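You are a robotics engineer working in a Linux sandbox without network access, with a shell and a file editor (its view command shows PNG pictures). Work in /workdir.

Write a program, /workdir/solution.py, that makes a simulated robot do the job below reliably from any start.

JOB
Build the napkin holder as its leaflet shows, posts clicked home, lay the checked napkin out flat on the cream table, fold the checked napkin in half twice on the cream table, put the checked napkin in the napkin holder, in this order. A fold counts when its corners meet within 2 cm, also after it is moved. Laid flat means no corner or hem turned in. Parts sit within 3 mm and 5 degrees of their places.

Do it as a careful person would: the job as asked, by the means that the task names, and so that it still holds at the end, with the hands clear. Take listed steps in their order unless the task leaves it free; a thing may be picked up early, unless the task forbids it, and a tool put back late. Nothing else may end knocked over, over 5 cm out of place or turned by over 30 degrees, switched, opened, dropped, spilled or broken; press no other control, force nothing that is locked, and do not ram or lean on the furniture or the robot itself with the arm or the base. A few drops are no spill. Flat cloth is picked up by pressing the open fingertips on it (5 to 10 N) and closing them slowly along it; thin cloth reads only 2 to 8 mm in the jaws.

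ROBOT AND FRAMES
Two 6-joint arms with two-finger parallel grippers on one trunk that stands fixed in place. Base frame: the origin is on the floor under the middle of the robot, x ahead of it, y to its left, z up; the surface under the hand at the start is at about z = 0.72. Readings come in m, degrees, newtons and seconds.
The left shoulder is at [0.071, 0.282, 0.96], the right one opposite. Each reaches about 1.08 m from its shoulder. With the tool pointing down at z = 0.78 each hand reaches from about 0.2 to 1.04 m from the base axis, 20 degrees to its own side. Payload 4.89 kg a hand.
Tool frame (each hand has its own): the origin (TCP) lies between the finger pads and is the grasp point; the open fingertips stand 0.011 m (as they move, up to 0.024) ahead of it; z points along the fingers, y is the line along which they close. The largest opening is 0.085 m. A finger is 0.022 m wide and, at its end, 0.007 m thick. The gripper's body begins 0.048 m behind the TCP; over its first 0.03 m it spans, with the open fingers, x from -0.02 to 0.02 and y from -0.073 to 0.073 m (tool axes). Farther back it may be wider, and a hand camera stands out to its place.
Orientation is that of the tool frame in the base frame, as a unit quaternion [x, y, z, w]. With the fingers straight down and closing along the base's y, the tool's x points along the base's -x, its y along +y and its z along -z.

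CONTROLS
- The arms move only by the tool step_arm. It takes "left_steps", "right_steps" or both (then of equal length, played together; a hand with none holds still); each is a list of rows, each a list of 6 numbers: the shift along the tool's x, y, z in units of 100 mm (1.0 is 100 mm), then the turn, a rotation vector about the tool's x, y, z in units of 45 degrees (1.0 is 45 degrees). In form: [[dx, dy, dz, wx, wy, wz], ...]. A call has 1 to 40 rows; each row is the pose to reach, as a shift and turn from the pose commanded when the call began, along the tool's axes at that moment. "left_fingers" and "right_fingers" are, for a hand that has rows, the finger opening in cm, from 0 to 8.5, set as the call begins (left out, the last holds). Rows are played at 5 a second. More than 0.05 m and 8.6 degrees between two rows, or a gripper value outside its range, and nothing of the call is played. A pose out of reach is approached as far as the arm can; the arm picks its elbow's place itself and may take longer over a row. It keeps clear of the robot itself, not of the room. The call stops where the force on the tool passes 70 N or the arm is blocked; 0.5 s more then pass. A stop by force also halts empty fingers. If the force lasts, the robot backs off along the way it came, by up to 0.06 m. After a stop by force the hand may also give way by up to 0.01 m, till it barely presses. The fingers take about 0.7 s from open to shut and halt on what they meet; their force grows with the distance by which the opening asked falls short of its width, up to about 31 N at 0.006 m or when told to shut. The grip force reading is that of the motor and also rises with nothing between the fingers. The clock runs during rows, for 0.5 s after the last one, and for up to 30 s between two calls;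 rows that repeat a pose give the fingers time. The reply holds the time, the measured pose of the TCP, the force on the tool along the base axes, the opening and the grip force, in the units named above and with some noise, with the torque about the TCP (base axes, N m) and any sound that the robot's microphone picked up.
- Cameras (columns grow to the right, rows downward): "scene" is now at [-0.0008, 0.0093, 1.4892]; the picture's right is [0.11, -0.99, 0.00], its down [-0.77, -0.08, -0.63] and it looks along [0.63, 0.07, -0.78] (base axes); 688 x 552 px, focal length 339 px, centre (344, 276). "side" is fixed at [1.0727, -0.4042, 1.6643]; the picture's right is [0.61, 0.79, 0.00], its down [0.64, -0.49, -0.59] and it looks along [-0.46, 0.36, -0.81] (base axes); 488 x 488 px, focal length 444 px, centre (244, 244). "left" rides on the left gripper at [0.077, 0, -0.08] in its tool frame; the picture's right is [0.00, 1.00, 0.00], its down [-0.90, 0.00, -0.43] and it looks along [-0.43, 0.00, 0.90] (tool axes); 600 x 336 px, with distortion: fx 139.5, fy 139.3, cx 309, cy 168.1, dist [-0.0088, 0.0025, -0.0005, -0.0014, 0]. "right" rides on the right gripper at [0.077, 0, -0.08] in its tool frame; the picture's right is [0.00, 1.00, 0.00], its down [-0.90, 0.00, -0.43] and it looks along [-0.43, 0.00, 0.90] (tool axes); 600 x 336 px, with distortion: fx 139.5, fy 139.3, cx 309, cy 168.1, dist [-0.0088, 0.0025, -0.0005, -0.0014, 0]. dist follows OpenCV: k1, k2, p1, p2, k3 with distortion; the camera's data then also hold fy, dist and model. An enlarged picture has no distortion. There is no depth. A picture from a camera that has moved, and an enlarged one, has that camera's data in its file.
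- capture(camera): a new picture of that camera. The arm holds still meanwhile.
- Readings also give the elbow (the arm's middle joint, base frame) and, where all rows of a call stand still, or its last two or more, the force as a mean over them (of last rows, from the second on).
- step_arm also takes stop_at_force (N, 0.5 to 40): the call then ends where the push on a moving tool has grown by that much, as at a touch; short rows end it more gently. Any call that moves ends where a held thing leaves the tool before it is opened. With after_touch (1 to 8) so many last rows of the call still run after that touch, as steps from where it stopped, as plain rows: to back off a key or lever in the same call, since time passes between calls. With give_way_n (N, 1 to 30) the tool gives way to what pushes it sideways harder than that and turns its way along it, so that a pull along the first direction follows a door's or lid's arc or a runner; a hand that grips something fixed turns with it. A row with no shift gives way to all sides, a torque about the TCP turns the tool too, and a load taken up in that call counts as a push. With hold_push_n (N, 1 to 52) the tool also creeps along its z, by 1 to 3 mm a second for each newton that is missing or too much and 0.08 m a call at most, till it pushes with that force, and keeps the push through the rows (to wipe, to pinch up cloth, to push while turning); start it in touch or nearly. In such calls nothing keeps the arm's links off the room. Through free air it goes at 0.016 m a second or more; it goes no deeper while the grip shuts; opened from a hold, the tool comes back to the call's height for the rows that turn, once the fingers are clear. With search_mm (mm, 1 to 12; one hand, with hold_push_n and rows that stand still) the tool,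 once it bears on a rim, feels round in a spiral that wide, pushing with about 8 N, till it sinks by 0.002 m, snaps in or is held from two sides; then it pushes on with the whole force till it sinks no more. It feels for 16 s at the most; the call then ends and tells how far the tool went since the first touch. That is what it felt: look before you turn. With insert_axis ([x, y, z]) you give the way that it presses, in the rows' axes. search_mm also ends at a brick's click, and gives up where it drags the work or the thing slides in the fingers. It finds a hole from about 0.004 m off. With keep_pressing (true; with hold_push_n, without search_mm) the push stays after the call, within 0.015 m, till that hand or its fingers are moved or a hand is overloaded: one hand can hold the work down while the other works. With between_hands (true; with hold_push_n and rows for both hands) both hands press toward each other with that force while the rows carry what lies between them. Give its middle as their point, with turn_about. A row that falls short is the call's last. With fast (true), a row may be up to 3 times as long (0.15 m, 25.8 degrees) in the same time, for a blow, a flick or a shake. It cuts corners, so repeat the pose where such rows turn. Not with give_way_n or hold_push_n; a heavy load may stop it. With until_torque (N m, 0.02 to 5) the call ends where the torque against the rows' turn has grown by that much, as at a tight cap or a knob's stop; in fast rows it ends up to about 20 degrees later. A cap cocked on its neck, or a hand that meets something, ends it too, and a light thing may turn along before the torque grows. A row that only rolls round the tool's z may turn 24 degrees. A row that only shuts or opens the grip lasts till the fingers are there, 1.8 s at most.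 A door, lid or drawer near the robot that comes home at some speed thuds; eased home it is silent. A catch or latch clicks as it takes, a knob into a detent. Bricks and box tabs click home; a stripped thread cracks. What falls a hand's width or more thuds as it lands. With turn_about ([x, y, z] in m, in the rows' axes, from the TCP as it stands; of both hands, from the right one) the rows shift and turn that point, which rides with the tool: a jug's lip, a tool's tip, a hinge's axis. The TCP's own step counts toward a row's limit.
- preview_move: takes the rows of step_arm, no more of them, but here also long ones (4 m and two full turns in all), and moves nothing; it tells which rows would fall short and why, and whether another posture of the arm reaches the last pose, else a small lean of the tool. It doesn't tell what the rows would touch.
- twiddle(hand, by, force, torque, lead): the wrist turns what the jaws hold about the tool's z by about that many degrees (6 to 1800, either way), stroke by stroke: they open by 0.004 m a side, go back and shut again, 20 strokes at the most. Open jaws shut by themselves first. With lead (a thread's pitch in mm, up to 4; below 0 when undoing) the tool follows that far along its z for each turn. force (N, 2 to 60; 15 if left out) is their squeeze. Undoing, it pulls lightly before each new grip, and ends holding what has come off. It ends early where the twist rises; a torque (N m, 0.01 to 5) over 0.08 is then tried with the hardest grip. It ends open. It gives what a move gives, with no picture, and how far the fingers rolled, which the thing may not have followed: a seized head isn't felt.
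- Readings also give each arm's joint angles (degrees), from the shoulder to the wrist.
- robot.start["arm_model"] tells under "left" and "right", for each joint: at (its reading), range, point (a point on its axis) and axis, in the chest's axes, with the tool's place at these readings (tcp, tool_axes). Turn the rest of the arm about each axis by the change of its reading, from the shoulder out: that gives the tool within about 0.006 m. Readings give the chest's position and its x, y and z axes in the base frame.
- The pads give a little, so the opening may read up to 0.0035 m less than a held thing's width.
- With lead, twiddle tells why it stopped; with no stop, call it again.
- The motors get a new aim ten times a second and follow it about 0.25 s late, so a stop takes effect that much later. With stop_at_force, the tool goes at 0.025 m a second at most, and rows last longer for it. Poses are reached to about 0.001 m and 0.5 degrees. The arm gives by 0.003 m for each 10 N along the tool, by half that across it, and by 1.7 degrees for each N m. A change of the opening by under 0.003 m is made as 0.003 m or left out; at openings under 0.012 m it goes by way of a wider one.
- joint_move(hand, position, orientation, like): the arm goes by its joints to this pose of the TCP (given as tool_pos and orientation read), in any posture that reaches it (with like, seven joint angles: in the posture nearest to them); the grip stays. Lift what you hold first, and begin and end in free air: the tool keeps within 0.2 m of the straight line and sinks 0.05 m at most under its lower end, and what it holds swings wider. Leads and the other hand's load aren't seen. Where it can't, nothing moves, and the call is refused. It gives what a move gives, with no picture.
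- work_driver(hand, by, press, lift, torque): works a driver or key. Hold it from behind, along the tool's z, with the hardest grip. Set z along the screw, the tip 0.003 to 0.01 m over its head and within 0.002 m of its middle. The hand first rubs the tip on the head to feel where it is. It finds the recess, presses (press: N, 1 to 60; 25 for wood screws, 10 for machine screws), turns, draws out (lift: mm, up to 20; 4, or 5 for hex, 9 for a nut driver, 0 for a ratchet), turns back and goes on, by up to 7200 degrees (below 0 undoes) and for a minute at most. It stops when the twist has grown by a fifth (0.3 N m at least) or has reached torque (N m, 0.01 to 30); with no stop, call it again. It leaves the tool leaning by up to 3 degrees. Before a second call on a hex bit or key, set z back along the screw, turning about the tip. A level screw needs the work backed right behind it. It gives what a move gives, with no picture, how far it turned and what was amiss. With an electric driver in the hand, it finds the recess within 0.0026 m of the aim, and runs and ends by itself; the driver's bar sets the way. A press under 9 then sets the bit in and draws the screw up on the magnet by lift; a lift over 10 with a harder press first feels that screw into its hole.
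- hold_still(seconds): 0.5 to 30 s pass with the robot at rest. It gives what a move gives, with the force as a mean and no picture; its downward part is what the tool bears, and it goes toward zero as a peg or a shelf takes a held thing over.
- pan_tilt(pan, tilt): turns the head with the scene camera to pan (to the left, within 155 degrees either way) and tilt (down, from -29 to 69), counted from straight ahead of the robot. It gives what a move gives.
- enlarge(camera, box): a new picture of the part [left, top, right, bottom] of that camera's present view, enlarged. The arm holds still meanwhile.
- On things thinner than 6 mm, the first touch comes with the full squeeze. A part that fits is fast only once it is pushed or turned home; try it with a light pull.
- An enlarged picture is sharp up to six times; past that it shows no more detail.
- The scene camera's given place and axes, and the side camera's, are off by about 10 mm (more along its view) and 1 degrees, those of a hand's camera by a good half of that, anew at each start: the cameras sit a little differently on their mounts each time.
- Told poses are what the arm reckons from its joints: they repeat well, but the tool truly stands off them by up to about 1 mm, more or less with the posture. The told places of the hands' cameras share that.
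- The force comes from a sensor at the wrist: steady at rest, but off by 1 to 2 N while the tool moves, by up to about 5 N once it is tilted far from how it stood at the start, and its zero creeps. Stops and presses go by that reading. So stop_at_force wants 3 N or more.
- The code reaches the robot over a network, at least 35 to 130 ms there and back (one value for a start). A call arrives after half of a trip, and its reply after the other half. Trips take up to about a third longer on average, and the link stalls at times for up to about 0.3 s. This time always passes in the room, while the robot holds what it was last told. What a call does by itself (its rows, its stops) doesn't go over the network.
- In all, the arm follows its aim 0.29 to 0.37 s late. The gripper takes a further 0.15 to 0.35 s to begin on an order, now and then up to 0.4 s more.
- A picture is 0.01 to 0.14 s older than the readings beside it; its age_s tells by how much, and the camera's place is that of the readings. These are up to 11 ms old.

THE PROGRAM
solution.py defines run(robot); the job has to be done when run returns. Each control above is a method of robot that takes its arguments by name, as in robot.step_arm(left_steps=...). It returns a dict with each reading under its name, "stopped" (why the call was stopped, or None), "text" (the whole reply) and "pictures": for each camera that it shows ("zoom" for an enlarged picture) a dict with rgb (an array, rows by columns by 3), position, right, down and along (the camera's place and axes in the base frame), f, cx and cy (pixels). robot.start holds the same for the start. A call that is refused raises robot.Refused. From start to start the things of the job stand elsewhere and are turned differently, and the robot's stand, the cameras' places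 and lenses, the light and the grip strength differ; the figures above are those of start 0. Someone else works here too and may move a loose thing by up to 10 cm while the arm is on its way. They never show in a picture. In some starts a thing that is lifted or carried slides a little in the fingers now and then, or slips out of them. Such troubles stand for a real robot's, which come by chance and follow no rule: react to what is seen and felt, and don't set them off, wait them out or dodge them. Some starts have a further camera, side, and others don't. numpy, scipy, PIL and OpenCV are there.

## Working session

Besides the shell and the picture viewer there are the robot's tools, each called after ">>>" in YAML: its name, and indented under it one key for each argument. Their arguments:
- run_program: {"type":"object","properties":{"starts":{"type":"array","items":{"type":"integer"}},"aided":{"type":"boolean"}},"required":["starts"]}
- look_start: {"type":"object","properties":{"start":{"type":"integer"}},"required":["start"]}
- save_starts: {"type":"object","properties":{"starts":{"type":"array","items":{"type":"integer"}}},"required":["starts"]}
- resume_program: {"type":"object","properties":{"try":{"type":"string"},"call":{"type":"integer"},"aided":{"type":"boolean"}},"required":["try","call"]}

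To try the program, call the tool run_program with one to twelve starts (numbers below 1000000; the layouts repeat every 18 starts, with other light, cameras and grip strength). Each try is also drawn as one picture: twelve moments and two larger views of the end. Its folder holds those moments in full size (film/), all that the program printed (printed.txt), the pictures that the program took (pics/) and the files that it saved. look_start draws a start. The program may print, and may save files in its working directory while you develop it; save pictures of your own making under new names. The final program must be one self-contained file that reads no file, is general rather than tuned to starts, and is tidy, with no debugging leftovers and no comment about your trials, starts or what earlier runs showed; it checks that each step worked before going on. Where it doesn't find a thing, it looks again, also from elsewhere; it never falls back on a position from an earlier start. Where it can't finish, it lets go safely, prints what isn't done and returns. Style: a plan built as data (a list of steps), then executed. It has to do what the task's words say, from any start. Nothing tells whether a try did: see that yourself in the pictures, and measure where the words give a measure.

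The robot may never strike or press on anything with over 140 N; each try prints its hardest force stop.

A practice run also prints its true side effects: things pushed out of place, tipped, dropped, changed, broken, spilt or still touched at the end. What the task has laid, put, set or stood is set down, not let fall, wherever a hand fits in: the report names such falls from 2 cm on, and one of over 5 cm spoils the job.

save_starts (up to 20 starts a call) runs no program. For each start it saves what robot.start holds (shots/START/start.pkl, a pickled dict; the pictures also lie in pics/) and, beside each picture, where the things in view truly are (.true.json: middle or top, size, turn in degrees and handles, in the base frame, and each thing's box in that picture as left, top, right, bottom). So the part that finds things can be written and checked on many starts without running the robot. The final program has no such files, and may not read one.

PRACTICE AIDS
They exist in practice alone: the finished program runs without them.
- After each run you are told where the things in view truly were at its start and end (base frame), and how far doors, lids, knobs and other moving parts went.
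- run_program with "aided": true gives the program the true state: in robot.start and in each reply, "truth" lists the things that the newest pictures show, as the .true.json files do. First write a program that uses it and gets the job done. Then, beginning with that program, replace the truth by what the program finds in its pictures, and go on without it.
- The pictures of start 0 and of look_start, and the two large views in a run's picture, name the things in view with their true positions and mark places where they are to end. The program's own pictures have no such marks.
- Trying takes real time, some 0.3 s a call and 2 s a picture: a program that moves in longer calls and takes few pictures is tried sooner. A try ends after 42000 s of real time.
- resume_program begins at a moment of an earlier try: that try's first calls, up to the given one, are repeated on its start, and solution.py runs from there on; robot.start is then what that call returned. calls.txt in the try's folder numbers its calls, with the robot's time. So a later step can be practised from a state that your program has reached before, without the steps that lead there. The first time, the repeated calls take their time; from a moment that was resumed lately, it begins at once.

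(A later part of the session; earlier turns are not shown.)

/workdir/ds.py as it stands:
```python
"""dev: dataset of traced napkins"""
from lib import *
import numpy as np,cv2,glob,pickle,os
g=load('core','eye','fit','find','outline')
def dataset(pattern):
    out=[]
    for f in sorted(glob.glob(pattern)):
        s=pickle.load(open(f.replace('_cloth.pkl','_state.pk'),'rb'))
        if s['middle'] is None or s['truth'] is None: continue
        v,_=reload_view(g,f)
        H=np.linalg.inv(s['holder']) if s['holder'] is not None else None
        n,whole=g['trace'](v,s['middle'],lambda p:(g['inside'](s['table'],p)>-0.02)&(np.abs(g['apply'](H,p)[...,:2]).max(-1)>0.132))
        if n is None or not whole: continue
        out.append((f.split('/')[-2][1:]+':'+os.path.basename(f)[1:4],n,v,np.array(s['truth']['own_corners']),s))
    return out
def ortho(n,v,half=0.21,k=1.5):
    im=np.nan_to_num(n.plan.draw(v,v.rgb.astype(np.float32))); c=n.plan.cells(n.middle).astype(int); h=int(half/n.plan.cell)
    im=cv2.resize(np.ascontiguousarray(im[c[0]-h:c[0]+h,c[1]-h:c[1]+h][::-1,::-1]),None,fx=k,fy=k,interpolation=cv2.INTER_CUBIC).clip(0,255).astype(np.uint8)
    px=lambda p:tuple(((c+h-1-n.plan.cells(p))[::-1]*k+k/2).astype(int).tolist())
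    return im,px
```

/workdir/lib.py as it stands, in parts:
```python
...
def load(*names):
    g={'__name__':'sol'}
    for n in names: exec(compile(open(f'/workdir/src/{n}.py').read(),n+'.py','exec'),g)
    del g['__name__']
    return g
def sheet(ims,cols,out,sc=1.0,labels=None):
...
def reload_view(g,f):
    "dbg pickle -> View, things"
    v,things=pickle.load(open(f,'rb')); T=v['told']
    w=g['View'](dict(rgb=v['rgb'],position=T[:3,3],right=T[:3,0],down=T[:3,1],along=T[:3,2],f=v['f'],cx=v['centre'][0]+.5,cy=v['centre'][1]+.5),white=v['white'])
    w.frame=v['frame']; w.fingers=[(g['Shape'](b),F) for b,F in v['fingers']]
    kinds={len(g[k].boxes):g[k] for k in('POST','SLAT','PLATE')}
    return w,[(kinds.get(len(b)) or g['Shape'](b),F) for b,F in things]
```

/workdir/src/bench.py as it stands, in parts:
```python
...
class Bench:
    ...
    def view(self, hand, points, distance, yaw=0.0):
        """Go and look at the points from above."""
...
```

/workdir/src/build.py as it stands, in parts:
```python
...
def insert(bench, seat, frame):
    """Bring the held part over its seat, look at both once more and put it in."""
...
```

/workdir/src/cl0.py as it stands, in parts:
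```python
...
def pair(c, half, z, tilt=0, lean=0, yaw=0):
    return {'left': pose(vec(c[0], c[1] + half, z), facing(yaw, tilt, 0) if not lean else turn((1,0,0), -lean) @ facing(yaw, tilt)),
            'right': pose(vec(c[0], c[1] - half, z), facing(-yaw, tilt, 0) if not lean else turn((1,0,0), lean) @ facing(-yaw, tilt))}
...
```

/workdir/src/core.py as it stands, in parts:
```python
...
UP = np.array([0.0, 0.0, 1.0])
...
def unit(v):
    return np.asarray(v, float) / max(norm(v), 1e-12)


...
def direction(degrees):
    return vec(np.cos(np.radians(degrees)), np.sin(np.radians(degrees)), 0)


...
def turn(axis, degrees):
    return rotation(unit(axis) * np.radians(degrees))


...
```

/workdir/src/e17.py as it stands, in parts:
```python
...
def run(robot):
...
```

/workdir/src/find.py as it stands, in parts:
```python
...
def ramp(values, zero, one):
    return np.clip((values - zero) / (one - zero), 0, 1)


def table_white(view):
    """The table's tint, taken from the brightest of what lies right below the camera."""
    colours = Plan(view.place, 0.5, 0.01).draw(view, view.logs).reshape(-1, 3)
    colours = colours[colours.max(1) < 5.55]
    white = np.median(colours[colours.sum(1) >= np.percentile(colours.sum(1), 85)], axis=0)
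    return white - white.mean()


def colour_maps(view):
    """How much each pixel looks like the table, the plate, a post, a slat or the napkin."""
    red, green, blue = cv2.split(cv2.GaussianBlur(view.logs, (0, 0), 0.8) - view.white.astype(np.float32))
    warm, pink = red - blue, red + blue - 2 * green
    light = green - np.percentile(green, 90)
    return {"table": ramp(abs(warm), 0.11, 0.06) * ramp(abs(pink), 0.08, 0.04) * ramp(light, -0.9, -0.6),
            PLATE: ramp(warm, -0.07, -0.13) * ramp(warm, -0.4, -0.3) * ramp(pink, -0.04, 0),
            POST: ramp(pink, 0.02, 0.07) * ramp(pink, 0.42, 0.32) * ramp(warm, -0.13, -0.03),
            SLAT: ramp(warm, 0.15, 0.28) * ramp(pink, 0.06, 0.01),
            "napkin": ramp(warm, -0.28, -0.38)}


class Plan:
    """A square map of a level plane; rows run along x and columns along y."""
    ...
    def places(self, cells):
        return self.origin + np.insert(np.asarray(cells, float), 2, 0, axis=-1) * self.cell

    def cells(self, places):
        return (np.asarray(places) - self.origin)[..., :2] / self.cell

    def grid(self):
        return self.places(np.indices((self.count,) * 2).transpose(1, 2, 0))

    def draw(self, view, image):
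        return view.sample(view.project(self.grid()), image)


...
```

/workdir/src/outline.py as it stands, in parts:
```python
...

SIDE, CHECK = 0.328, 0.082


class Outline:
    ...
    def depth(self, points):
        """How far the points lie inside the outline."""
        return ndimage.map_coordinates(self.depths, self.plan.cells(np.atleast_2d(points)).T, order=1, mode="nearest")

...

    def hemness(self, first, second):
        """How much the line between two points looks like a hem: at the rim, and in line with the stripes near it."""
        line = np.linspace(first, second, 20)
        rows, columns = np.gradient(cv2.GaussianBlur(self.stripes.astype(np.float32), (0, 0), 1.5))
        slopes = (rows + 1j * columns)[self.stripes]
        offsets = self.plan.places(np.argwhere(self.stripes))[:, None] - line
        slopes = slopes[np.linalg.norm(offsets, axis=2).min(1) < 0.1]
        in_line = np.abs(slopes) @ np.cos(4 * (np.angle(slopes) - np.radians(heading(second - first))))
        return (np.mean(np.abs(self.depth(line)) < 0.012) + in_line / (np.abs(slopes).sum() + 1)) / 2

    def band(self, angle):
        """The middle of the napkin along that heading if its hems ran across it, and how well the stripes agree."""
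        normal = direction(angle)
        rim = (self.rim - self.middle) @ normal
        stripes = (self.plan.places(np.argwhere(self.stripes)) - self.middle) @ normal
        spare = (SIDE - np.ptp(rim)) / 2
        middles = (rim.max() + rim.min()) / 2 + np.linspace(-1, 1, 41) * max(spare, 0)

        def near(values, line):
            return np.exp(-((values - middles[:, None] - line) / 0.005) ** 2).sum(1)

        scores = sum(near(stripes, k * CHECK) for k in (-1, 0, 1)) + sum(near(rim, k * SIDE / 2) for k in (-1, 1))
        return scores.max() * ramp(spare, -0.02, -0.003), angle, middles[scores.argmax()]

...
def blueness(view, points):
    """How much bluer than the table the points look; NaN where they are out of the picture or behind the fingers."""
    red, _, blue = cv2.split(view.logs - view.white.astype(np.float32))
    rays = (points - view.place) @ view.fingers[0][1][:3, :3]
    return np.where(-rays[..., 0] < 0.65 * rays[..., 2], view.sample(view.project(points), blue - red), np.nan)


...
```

View /workdir/tmp/out.png

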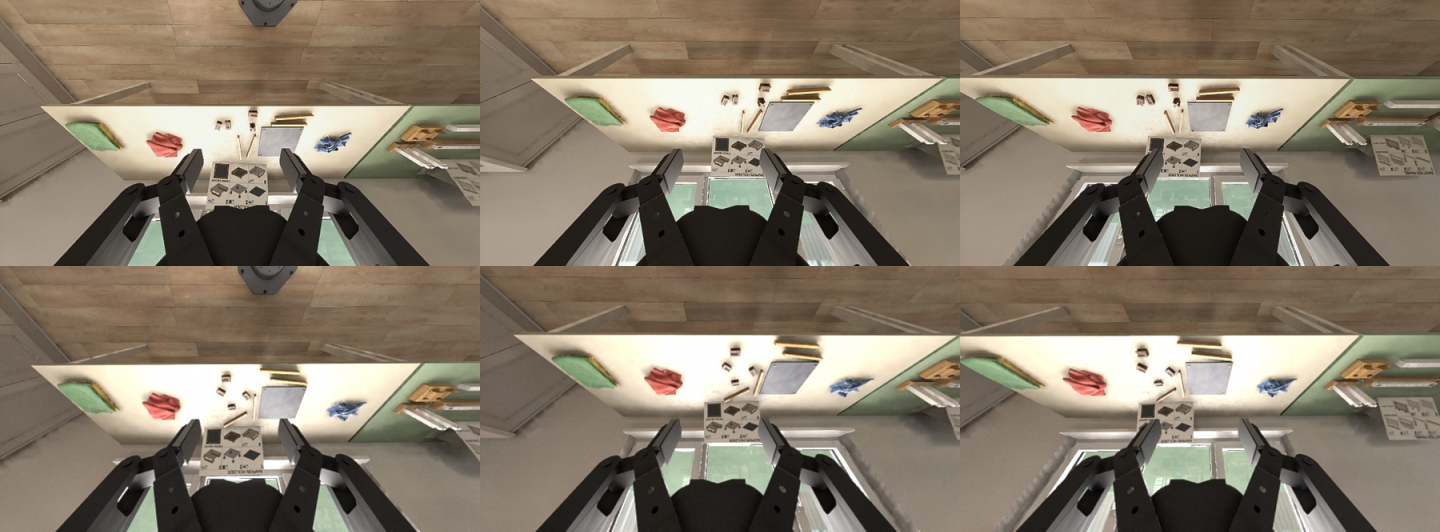

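```bash
cd /workdir; grep -n "hardest at" runs/032_start27/log.txt | grep "passed its limit" | cut -c1-150 | awk 'NR%6==1'; python3 - <<'E'
from lib import *
import numpy as np,json,cv2
g=load('core','eye','fit','find','outline')
for s,bx,by in ((31,.89,.045),(20,.84,.045)):
  for f in sorted(glob.glob(f'runs/032_start{s}/pics/*zoom*.png'))[:2]:
    p=json.load(open(f[:-3]+'json')); p['rgb']=cv2.imread(f)[:,:,::-1].copy()
    v=g['View'](p); P=g['Plan']((bx,by-.3),1,0.005); G=P.grid(); c=P.draw(v,v.logs)
    on=(G[...,0]>bx-.23)&(G[...,0]<bx+.2)&(G[...,1]<by+.62)&(G[...,1]>by-1.25)&np.isfinite(c[...,0]); c=c[on]; lv=np.exp(c[:,1])-12
    print(s,[(a,int(((lv>=a)&(lv<a+10)).sum()),round(float(np.median((c[:,0]-c[:,2])[(lv>=a)&(lv<a+10)])),2)) for a in range(170,256,10)])
    on=(abs(G[...,0]-bx)<.08)&(abs(G[...,1]-by)<.08); c=P.draw(v,v.logs)[on]; print(' plate',np.median(np.exp(c)-12,0))
for f in sorted(glob.glob('runs/032_start*/d001_holder.pkl')+glob.glob('runs/021_start*/d001*.pkl')):
    v,_=reload_view(g,f); print(f[5:17],v.white.round(3),np.percentile(v.rgb[...,1],(50,90,99)))
E
```

```text
608:#394 t=829.9 real=2354 step_arm {'hold_push_n': 6, 'left_steps': 12, 'left_fingers': 8.4} | l [0.7142, 0.1219, 0.7431] F[-8.1, -1.4, 7.5] o=0.0762
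824:#576 t=1200.0 real=3396 step_arm {'hold_push_n': 6, 'left_steps': 12, 'left_fingers': 8.4} | l [0.7164, -0.0187, 0.7503] F[-5.0, -1.5, 9.1] o=0.07
1007:#730 t=1534.0 real=4054 step_arm {'hold_push_n': 6, 'left_steps': 12, 'left_fingers': 8.4} | l [0.7049, 0.0648, 0.7451] F[-8.6, 1.1, 5.1] o=0.083
1347:#1014 t=2123.0 real=5385 step_arm {'hold_push_n': 6, 'left_steps': 12, 'left_fingers': 8.4} | l [0.7037, 0.0621, 0.7409] F[-4.7, 0.6, 5.2] o=0.08
1688:#1299 t=2739.6 real=6598 step_arm {'hold_push_n': 6, 'left_steps': 12, 'left_fingers': 8.4} | l [0.7288, -0.0426, 0.7464] F[-0.7, -0.9, 3.3] o=0.
31 [(170, 1883, 0.13), (180, 2532, 0.11), (190, 1658, 0.21), (200, 1753, 0.21), (210, 2807, 0.19), (220, 3317, 0.16), (230, 4396, 0.12), (240, 6576, 0.04), (250, 0, nan)]
 plate [191.0434  185.32706 182.1726 ]
31 [(170, 2086, 0.13), (180, 2201, 0.12), (190, 1400, 0.22), (200, 1699, 0.22), (210, 2829, 0.2), (220, 3091, 0.18), (230, 4081, 0.14), (240, 6469, 0.08), (250, 1976, 0.03)]
 plate [182.57184 177.26282 174.45839]
20 [(170, 1314, 0.09), (180, 1342, 0.08), (190, 1799, 0.01), (200, 1617, 0.16), (210, 1253, 0.18), (220, 1774, 0.18), (230, 1993, 0.18), (240, 2468, 0.14), (250, 12286, 0.03)]
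 plate [196.05766 193.7145  195.91907]
20 [(170, 1613, 0.08), (180, 1376, 0.09), (190, 1140, 0.18), (200, 1176, 0.18), (210, 1467, 0.18), (220, 1985, 0.18), (230, 2335, 0.17), (240, 2804, 0.14), (250, 10412, 0.04)]
 plate [171.80379 170.16548 173.22873]
021_start11/ [ 0.078  0.014 -0.091] [157. 202. 208.]
021_start13/ [ 0.04   0.01  -0.051] [162. 203. 210.]
021_start16/ [ 0.077  0.008 -0.084] [193. 229. 237.]
021_start2/d [ 0.037  0.017 -0.054] [154. 207. 220.]
021_start7/d [ 0.057  0.008 -0.065] [171. 214. 221.]
032_start18/ [ 0.019 -0.004 -0.015] [184. 242. 251.]
032_start22/ [ 0.066  0.019 -0.085] [134. 181. 188.]
032_start25/ [ 0.109  0.007 -0.116] [137. 199. 213.]
032_start27/ [ 0.123  0.009 -0.132] [198. 235. 242.]
032_start28/ [ 0.042  0.001 -0.043] [179. 233. 240.]
032_start32/ [ 0.011  0.017 -0.027] [151. 200. 209.]
numpy/_core/fromnumeric.py:3860: RuntimeWarning: Mean of empty slice.
  return _methods._mean(a, axis=axis, dtype=dtype,
numpy/_core/_methods.py:144: RuntimeWarning: invalid value encountered in divide
  ret = ret.dtype.type(ret / rcount)
```

```bash
cd /workdir; python3 - <<'E'
import re
s=open('src/find.py').read()
old=s[s.index("def table_white"):s.index("    warm, pink")]
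new='''def tint_kept(logs):
    """The share of their tint that colours keep; the camera washes it out of the brightest."""
    return ramp(logs[..., 1:2], np.log(268), np.log(225))


def table_white(view):
    """The table's tint, taken from the brightest of what lies below the camera."""
    colours = Plan(view.place, 0.6, 0.01).draw(view, view.logs).reshape(-1, 3)
    colours = colours[(colours[:, 1] > np.nanpercentile(colours[:, 1], 95) - 0.22) & (tint_kept(colours)[:, 0] > 0.5)]
    return np.median((colours - colours.mean(1, keepdims=True)) / tint_kept(colours), axis=0)


def untinted(view):
    """The logarithms of the picture's red, green and blue, with the table made grey."""
    return cv2.split((view.logs - view.white * tint_kept(view.logs)).astype(np.float32))


def colour_maps(view):
    """How much each pixel looks like the table, the plate, a post, a slat or the napkin."""
    red, green, blue = (cv2.GaussianBlur(colour, (0, 0), 0.8) for colour in untinted(view))
'''
s=s.replace(old,new); open('src/find.py','w').write(s)
s=open('src/outline.py').read()
s=s.replace("red, _, blue = cv2.split(view.logs - view.white.astype(np.float32))","red, _, blue = untinted(view)"); open('src/outline.py','w').write(s)
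E
cat > tmp/tp.py <<'E'
import sys; sys.path.insert(0,'/workdir')
from lib import *
import numpy as np,json,cv2
g=load('core','eye','fit','find','outline')
for d in sorted(glob.glob('runs/032_start*')+glob.glob('runs/021_start*')):
  out=[]
  for f in sorted(glob.glob(d+'/pics/*zoom*.png'))[:2]:
    p=json.load(open(f[:-3]+'json')); p['rgb']=cv2.imread(f)[:,:,::-1].copy()
    v=g['View'](p); v.white=g['table_white'](v); F=g['find_plate'](v)
    out.append(((v.white[0]-v.white[2]).round(2).item(),None if F is None else F[:2,3].round(3).tolist()))
  print(d[5:],out)
E
python3 tmp/tp.py
```

```text
021_start11 [(0.2, [0.845, -0.204]), (0.15, [0.837, -0.203])]
021_start13 [(0.15, [0.883, 0.053]), (0.14, [0.891, 0.04])]
021_start16 [(0.24, [0.536, -0.007]), (0.14, [0.531, 0.003])]
021_start2 [(0.15, [0.842, 0.047]), (0.18, [0.841, 0.051])]
021_start7 [(0.14, [0.426, -0.097]), (0.15, [0.432, -0.105])]
032_start18 [(0.06, [0.671, 0.049]), (0.11, [0.668, 0.045])]
032_start20 [(0.16, [0.842, 0.034]), (0.24, [0.842, 0.031])]
032_start22 [(0.17, [0.595, -0.356]), (0.21, [0.587, -0.354])]
032_start25 [(0.23, [0.432, -0.11]), (0.19, [0.436, -0.114])]
032_start27 [(0.27, [0.492, 0.142]), (0.18, [0.495, 0.137])]
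032_start28 [(0.16, [0.846, -0.298]), (0.11, [0.843, -0.302])]
032_start31 [(0.2, [0.878, 0.034]), (0.24, [0.881, 0.027])]
032_start32 [(0.04, [0.592, -0.444]), (0.08, [0.578, -0.455])]
```

```bash
cd /workdir; cat > tmp/tm.py <<'E'
import sys; sys.path.insert(0,'/workdir')
from lib import *
import numpy as np,json,cv2
from scipy import ndimage
g=load('core','eye','fit','find','outline')
ims=[];L=[]
for s,bx,by in ((22,.59,-.355),(25,.44,-.105),(27,.49,.145),(28,.84,-.305),(32,.59,-.455)):
    P=g['Plan']((bx,by),0.7,0.005); free=0; row=[]
    for f in sorted(glob.glob(f'runs/032_start{s}/d*_map.pkl')):
        v,_=reload_view(g,f); m=g['colour_maps'](v)
        gr=cv2.GaussianBlur(v.logs[...,1],(0,0),0.8); e=np.hypot(*np.gradient(gr))
        smooth=m['table']*g['ramp'](e,0.025,0.012)
        bare=ndimage.binary_opening(P.draw(v,smooth.astype(np.float32))>0.5,np.ones((9,9)))
        free=free|bare; im=np.nan_to_num(P.draw(v,v.rgb.astype(np.float32)))
        im[bare]*=(0.6,1,0.6); ims.append(im[::-1,::-1][40:200]); L.append(s)
    ims.append(free[::-1,::-1][40:200]*255); L.append('')
sheet(ims,4,'out',1.3,L)
E
python3 tmp/tm.py
```

```text
(no output)
```

View /workdir/tmp/out.png

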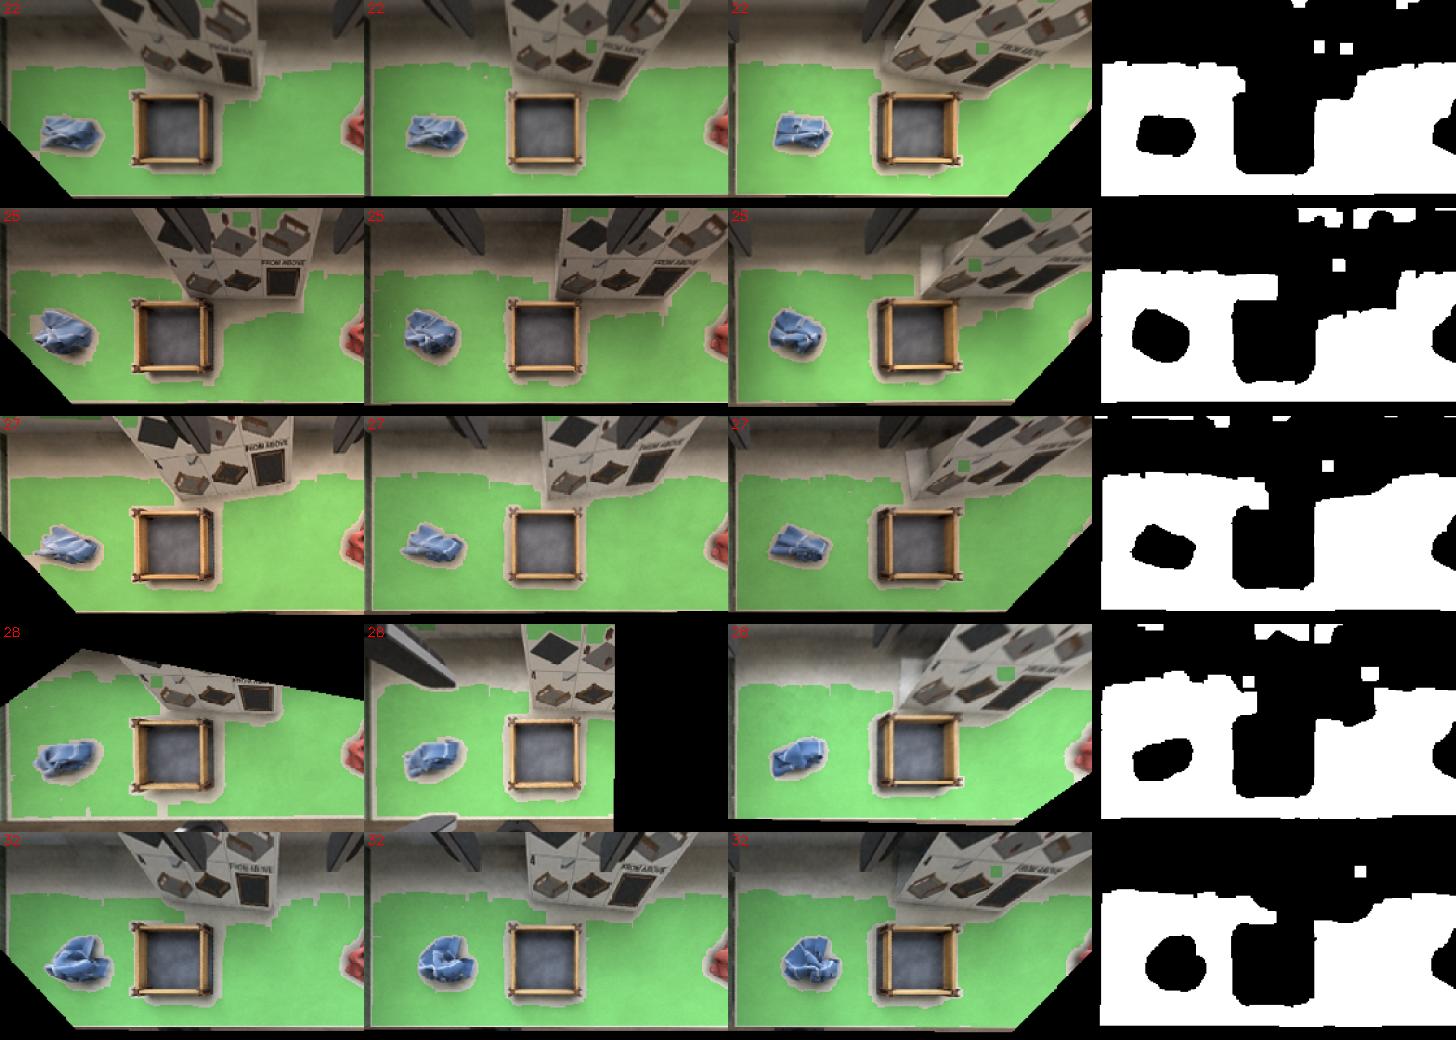

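```bash
cd /workdir
python3 - <<'E'
s=open('src/outline.py').read()
old=s[s.index("    def hemness"):s.index("    def band")]
new='''    def crossings(self):
        """Where two stripes cross, each with the four ways in which the stripes lead off, in turn."""
        stripes, angles = cv2.GaussianBlur(self.stripes.astype(np.float32), (0, 0), 0.8), np.arange(0, 180, 6)
        runs = []
        for angle in angles:
            kernel = np.zeros((27, 27), np.float32)
            np.add.at(kernel, tuple(np.rint(13 + np.outer(direction(angle)[:2], np.linspace(-13, 13, 53))).astype(int)), 1 / 53)
            runs.append(cv2.filter2D(stripes, -1, kernel))
        pairs = list(itertools.product(range(15), range(11, 20)))
        both = functools.reduce(np.maximum, (np.minimum(runs[k], runs[(k + j) % 30]) for k, j in pairs))
        found = []
        for cell in np.argwhere((both > 0.6) & (both == ndimage.maximum_filter(both, 15))):
            here = ndimage.gaussian_filter1d([run[tuple(cell)] for run in runs], 1, mode="wrap")
            k, j = max(pairs, key=lambda pair: here[pair[0]] * here[sum(pair) % 30])
            found.append((self.plan.places(cell), [direction(6 * k + 6 * j * (n % 2) + 180 * (n // 2)) for n in range(4)]))
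        return found

    def hem_point(self, crossing, way):
        """The end of the stripe that leads off that way, if it meets the rim one check farther on, as at a hem."""
        steps = np.arange(0, CHECK + 0.014, 0.002)
        rays = [crossing + np.outer(steps, turn(UP, skew) @ way) for skew in range(-12, 13, 3)]
        shown = [self.stripes[tuple(np.rint(self.plan.cells(ray[5:33])).astype(int).T)].mean() for ray in rays]
        ray = rays[int(np.argmax(ndimage.gaussian_filter1d(shown, 1)))]
        outside = np.flatnonzero(self.depth(ray) < 0)
        return ray[outside[0]] if max(shown) > 0.7 and len(outside) and steps[outside[0]] > CHECK - 0.012 else None

    @functools.cached_property
    def marks(self):
        """The true corners and the points of true hems that lie on the rim."""
        found = []
        for crossing, ways in self.crossings():
            ends = [self.hem_point(crossing, way) for way in ways]
            for end, following in zip(ends, ends[1:] + ends[:1]):
                if end is not None:
                    found.append(Mark(end, unit(end - crossing), False))
                    if following is not None:
                        found.append(Mark(end + following - crossing, unit(end + following - 2 * crossing), True))
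        return found

'''
s=s.replace(old,new).replace("SIDE, CHECK = 0.328, 0.082\n","SIDE, CHECK = 0.331, 0.083\nMark = collections.namedtuple(\"Mark\", \"place out corner\")\n")
open('src/outline.py','w').write(s)
E
cat > tmp/tc.py <<'E'
import sys; sys.path.insert(0,'/workdir')
from ds import *
import time
D=dataset(sys.argv[1]); a,b,st=map(int,sys.argv[2:5])
ims=[];L=[];t=time.time()
for name,n,v,c,s in D[a:b:st]:
    im,px=ortho(n,v,k=1)
    for p in c: cv2.circle(im,px(p),2,(255,0,0),-1)
    for m in n.marks:
        cv2.circle(im,px(m.place),6 if m.corner else 3,(0,200,0) if m.corner else (255,255,0),1+m.corner)
    ims.append(im);L.append(name[8:])
print((time.time()-t)/len(ims))
sheet(ims,8,'out',0.92,L)
E
python3 tmp/tc.py 'runs/032_start*/d*_cloth.pkl' 1 132 3
```

```text
0.22097247838974
```

View /workdir/tmp/out.png

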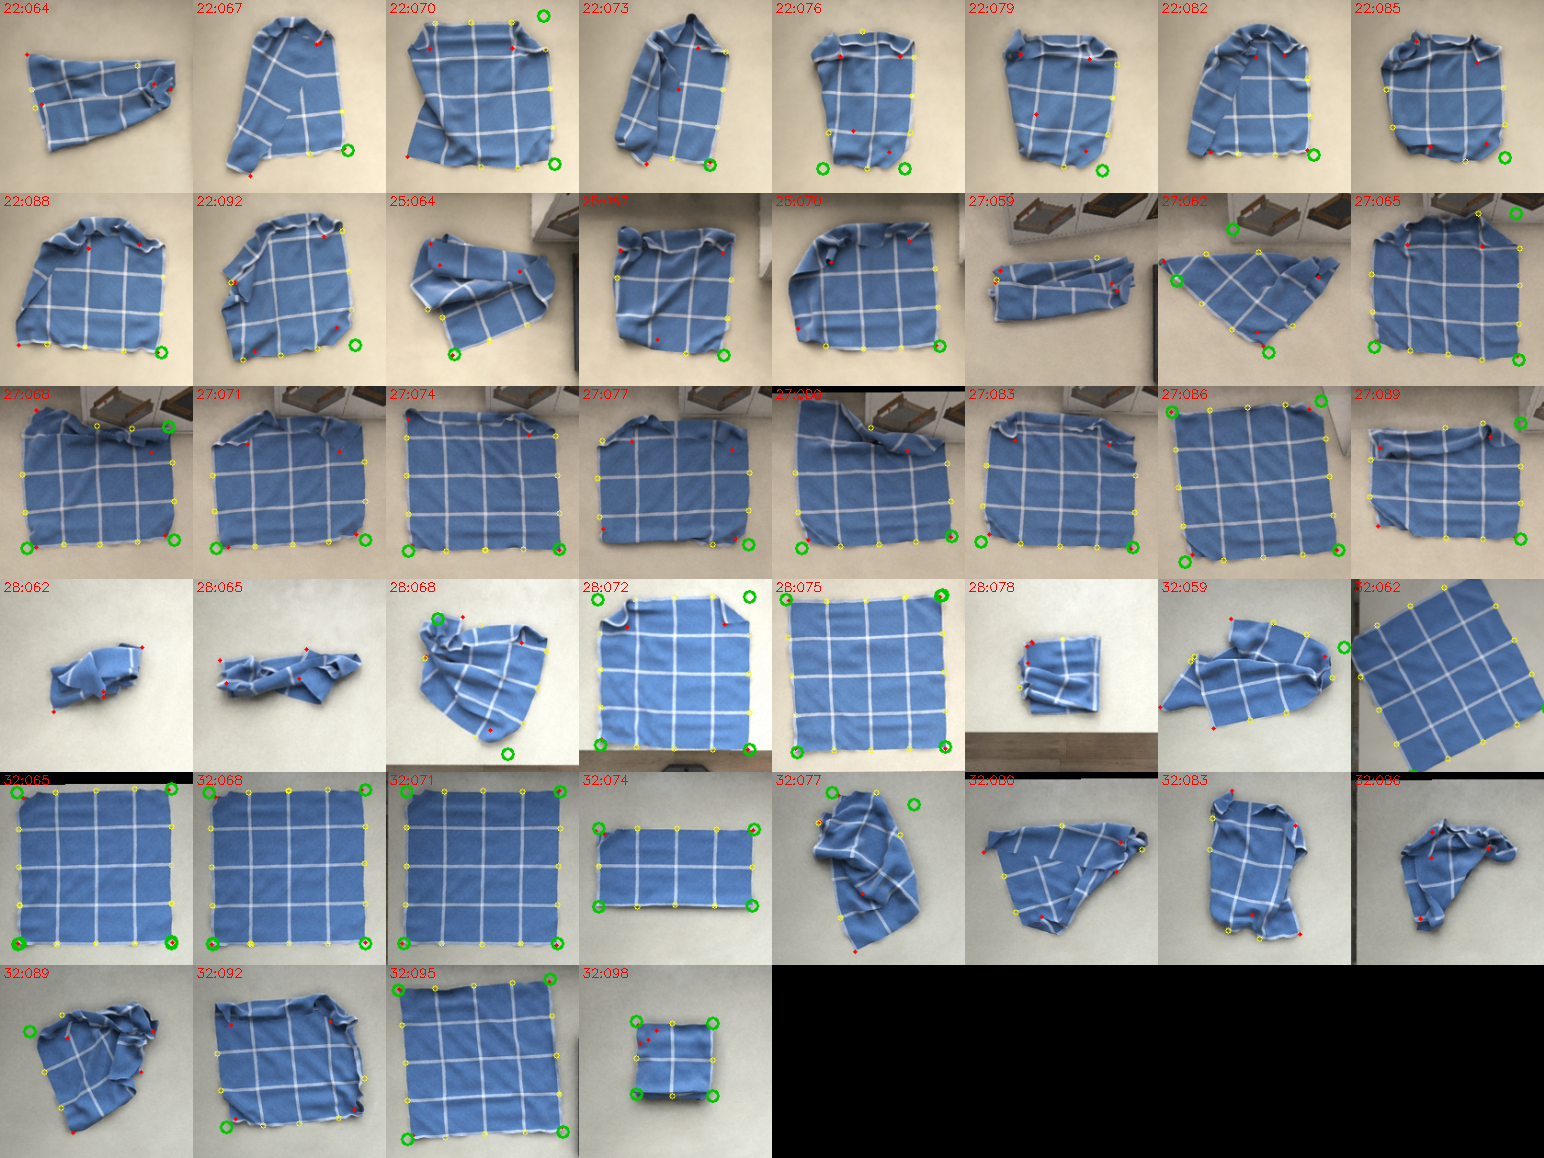

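```bash
cd /workdir && wc -l src/*.py 2>/dev/null; ls
```

```text
   255 src/bench.py
   402 src/build.py
    74 src/cl0.py
    52 src/cl1.py
   538 src/cloth.py
   230 src/core.py
    50 src/d1.py
    78 src/dev.py
    82 src/dev0.py
    21 src/e1.py
    24 src/e10.py
    18 src/e11.py
    19 src/e12.py
    40 src/e13.py
    37 src/e14.py
    27 src/e15.py
    42 src/e16.py
    38 src/e17.py
    16 src/e2.py
    26 src/e3.py
    17 src/e4.py
    19 src/e5.py
    14 src/e6.py
    36 src/e7.py
    35 src/e8.py
    17 src/e9.py
    72 src/eye.py
   158 src/find.py
   154 src/fit.py
    14 src/m1.py
    14 src/m2.py
    63 src/main.py
   153 src/outline.py
    34 src/rs.py
  2869 total
cl.py
ds.py
last.sh
lg.py
lib.py
mk.py
mkdev.sh
mock.py
mont.py
pics
runs
shots
solution.py
src
start0
t1.py
t2.py
t3.py
t4.py
t5.py
t6.py
t7.py
t8.py
t9.py
tmp
```

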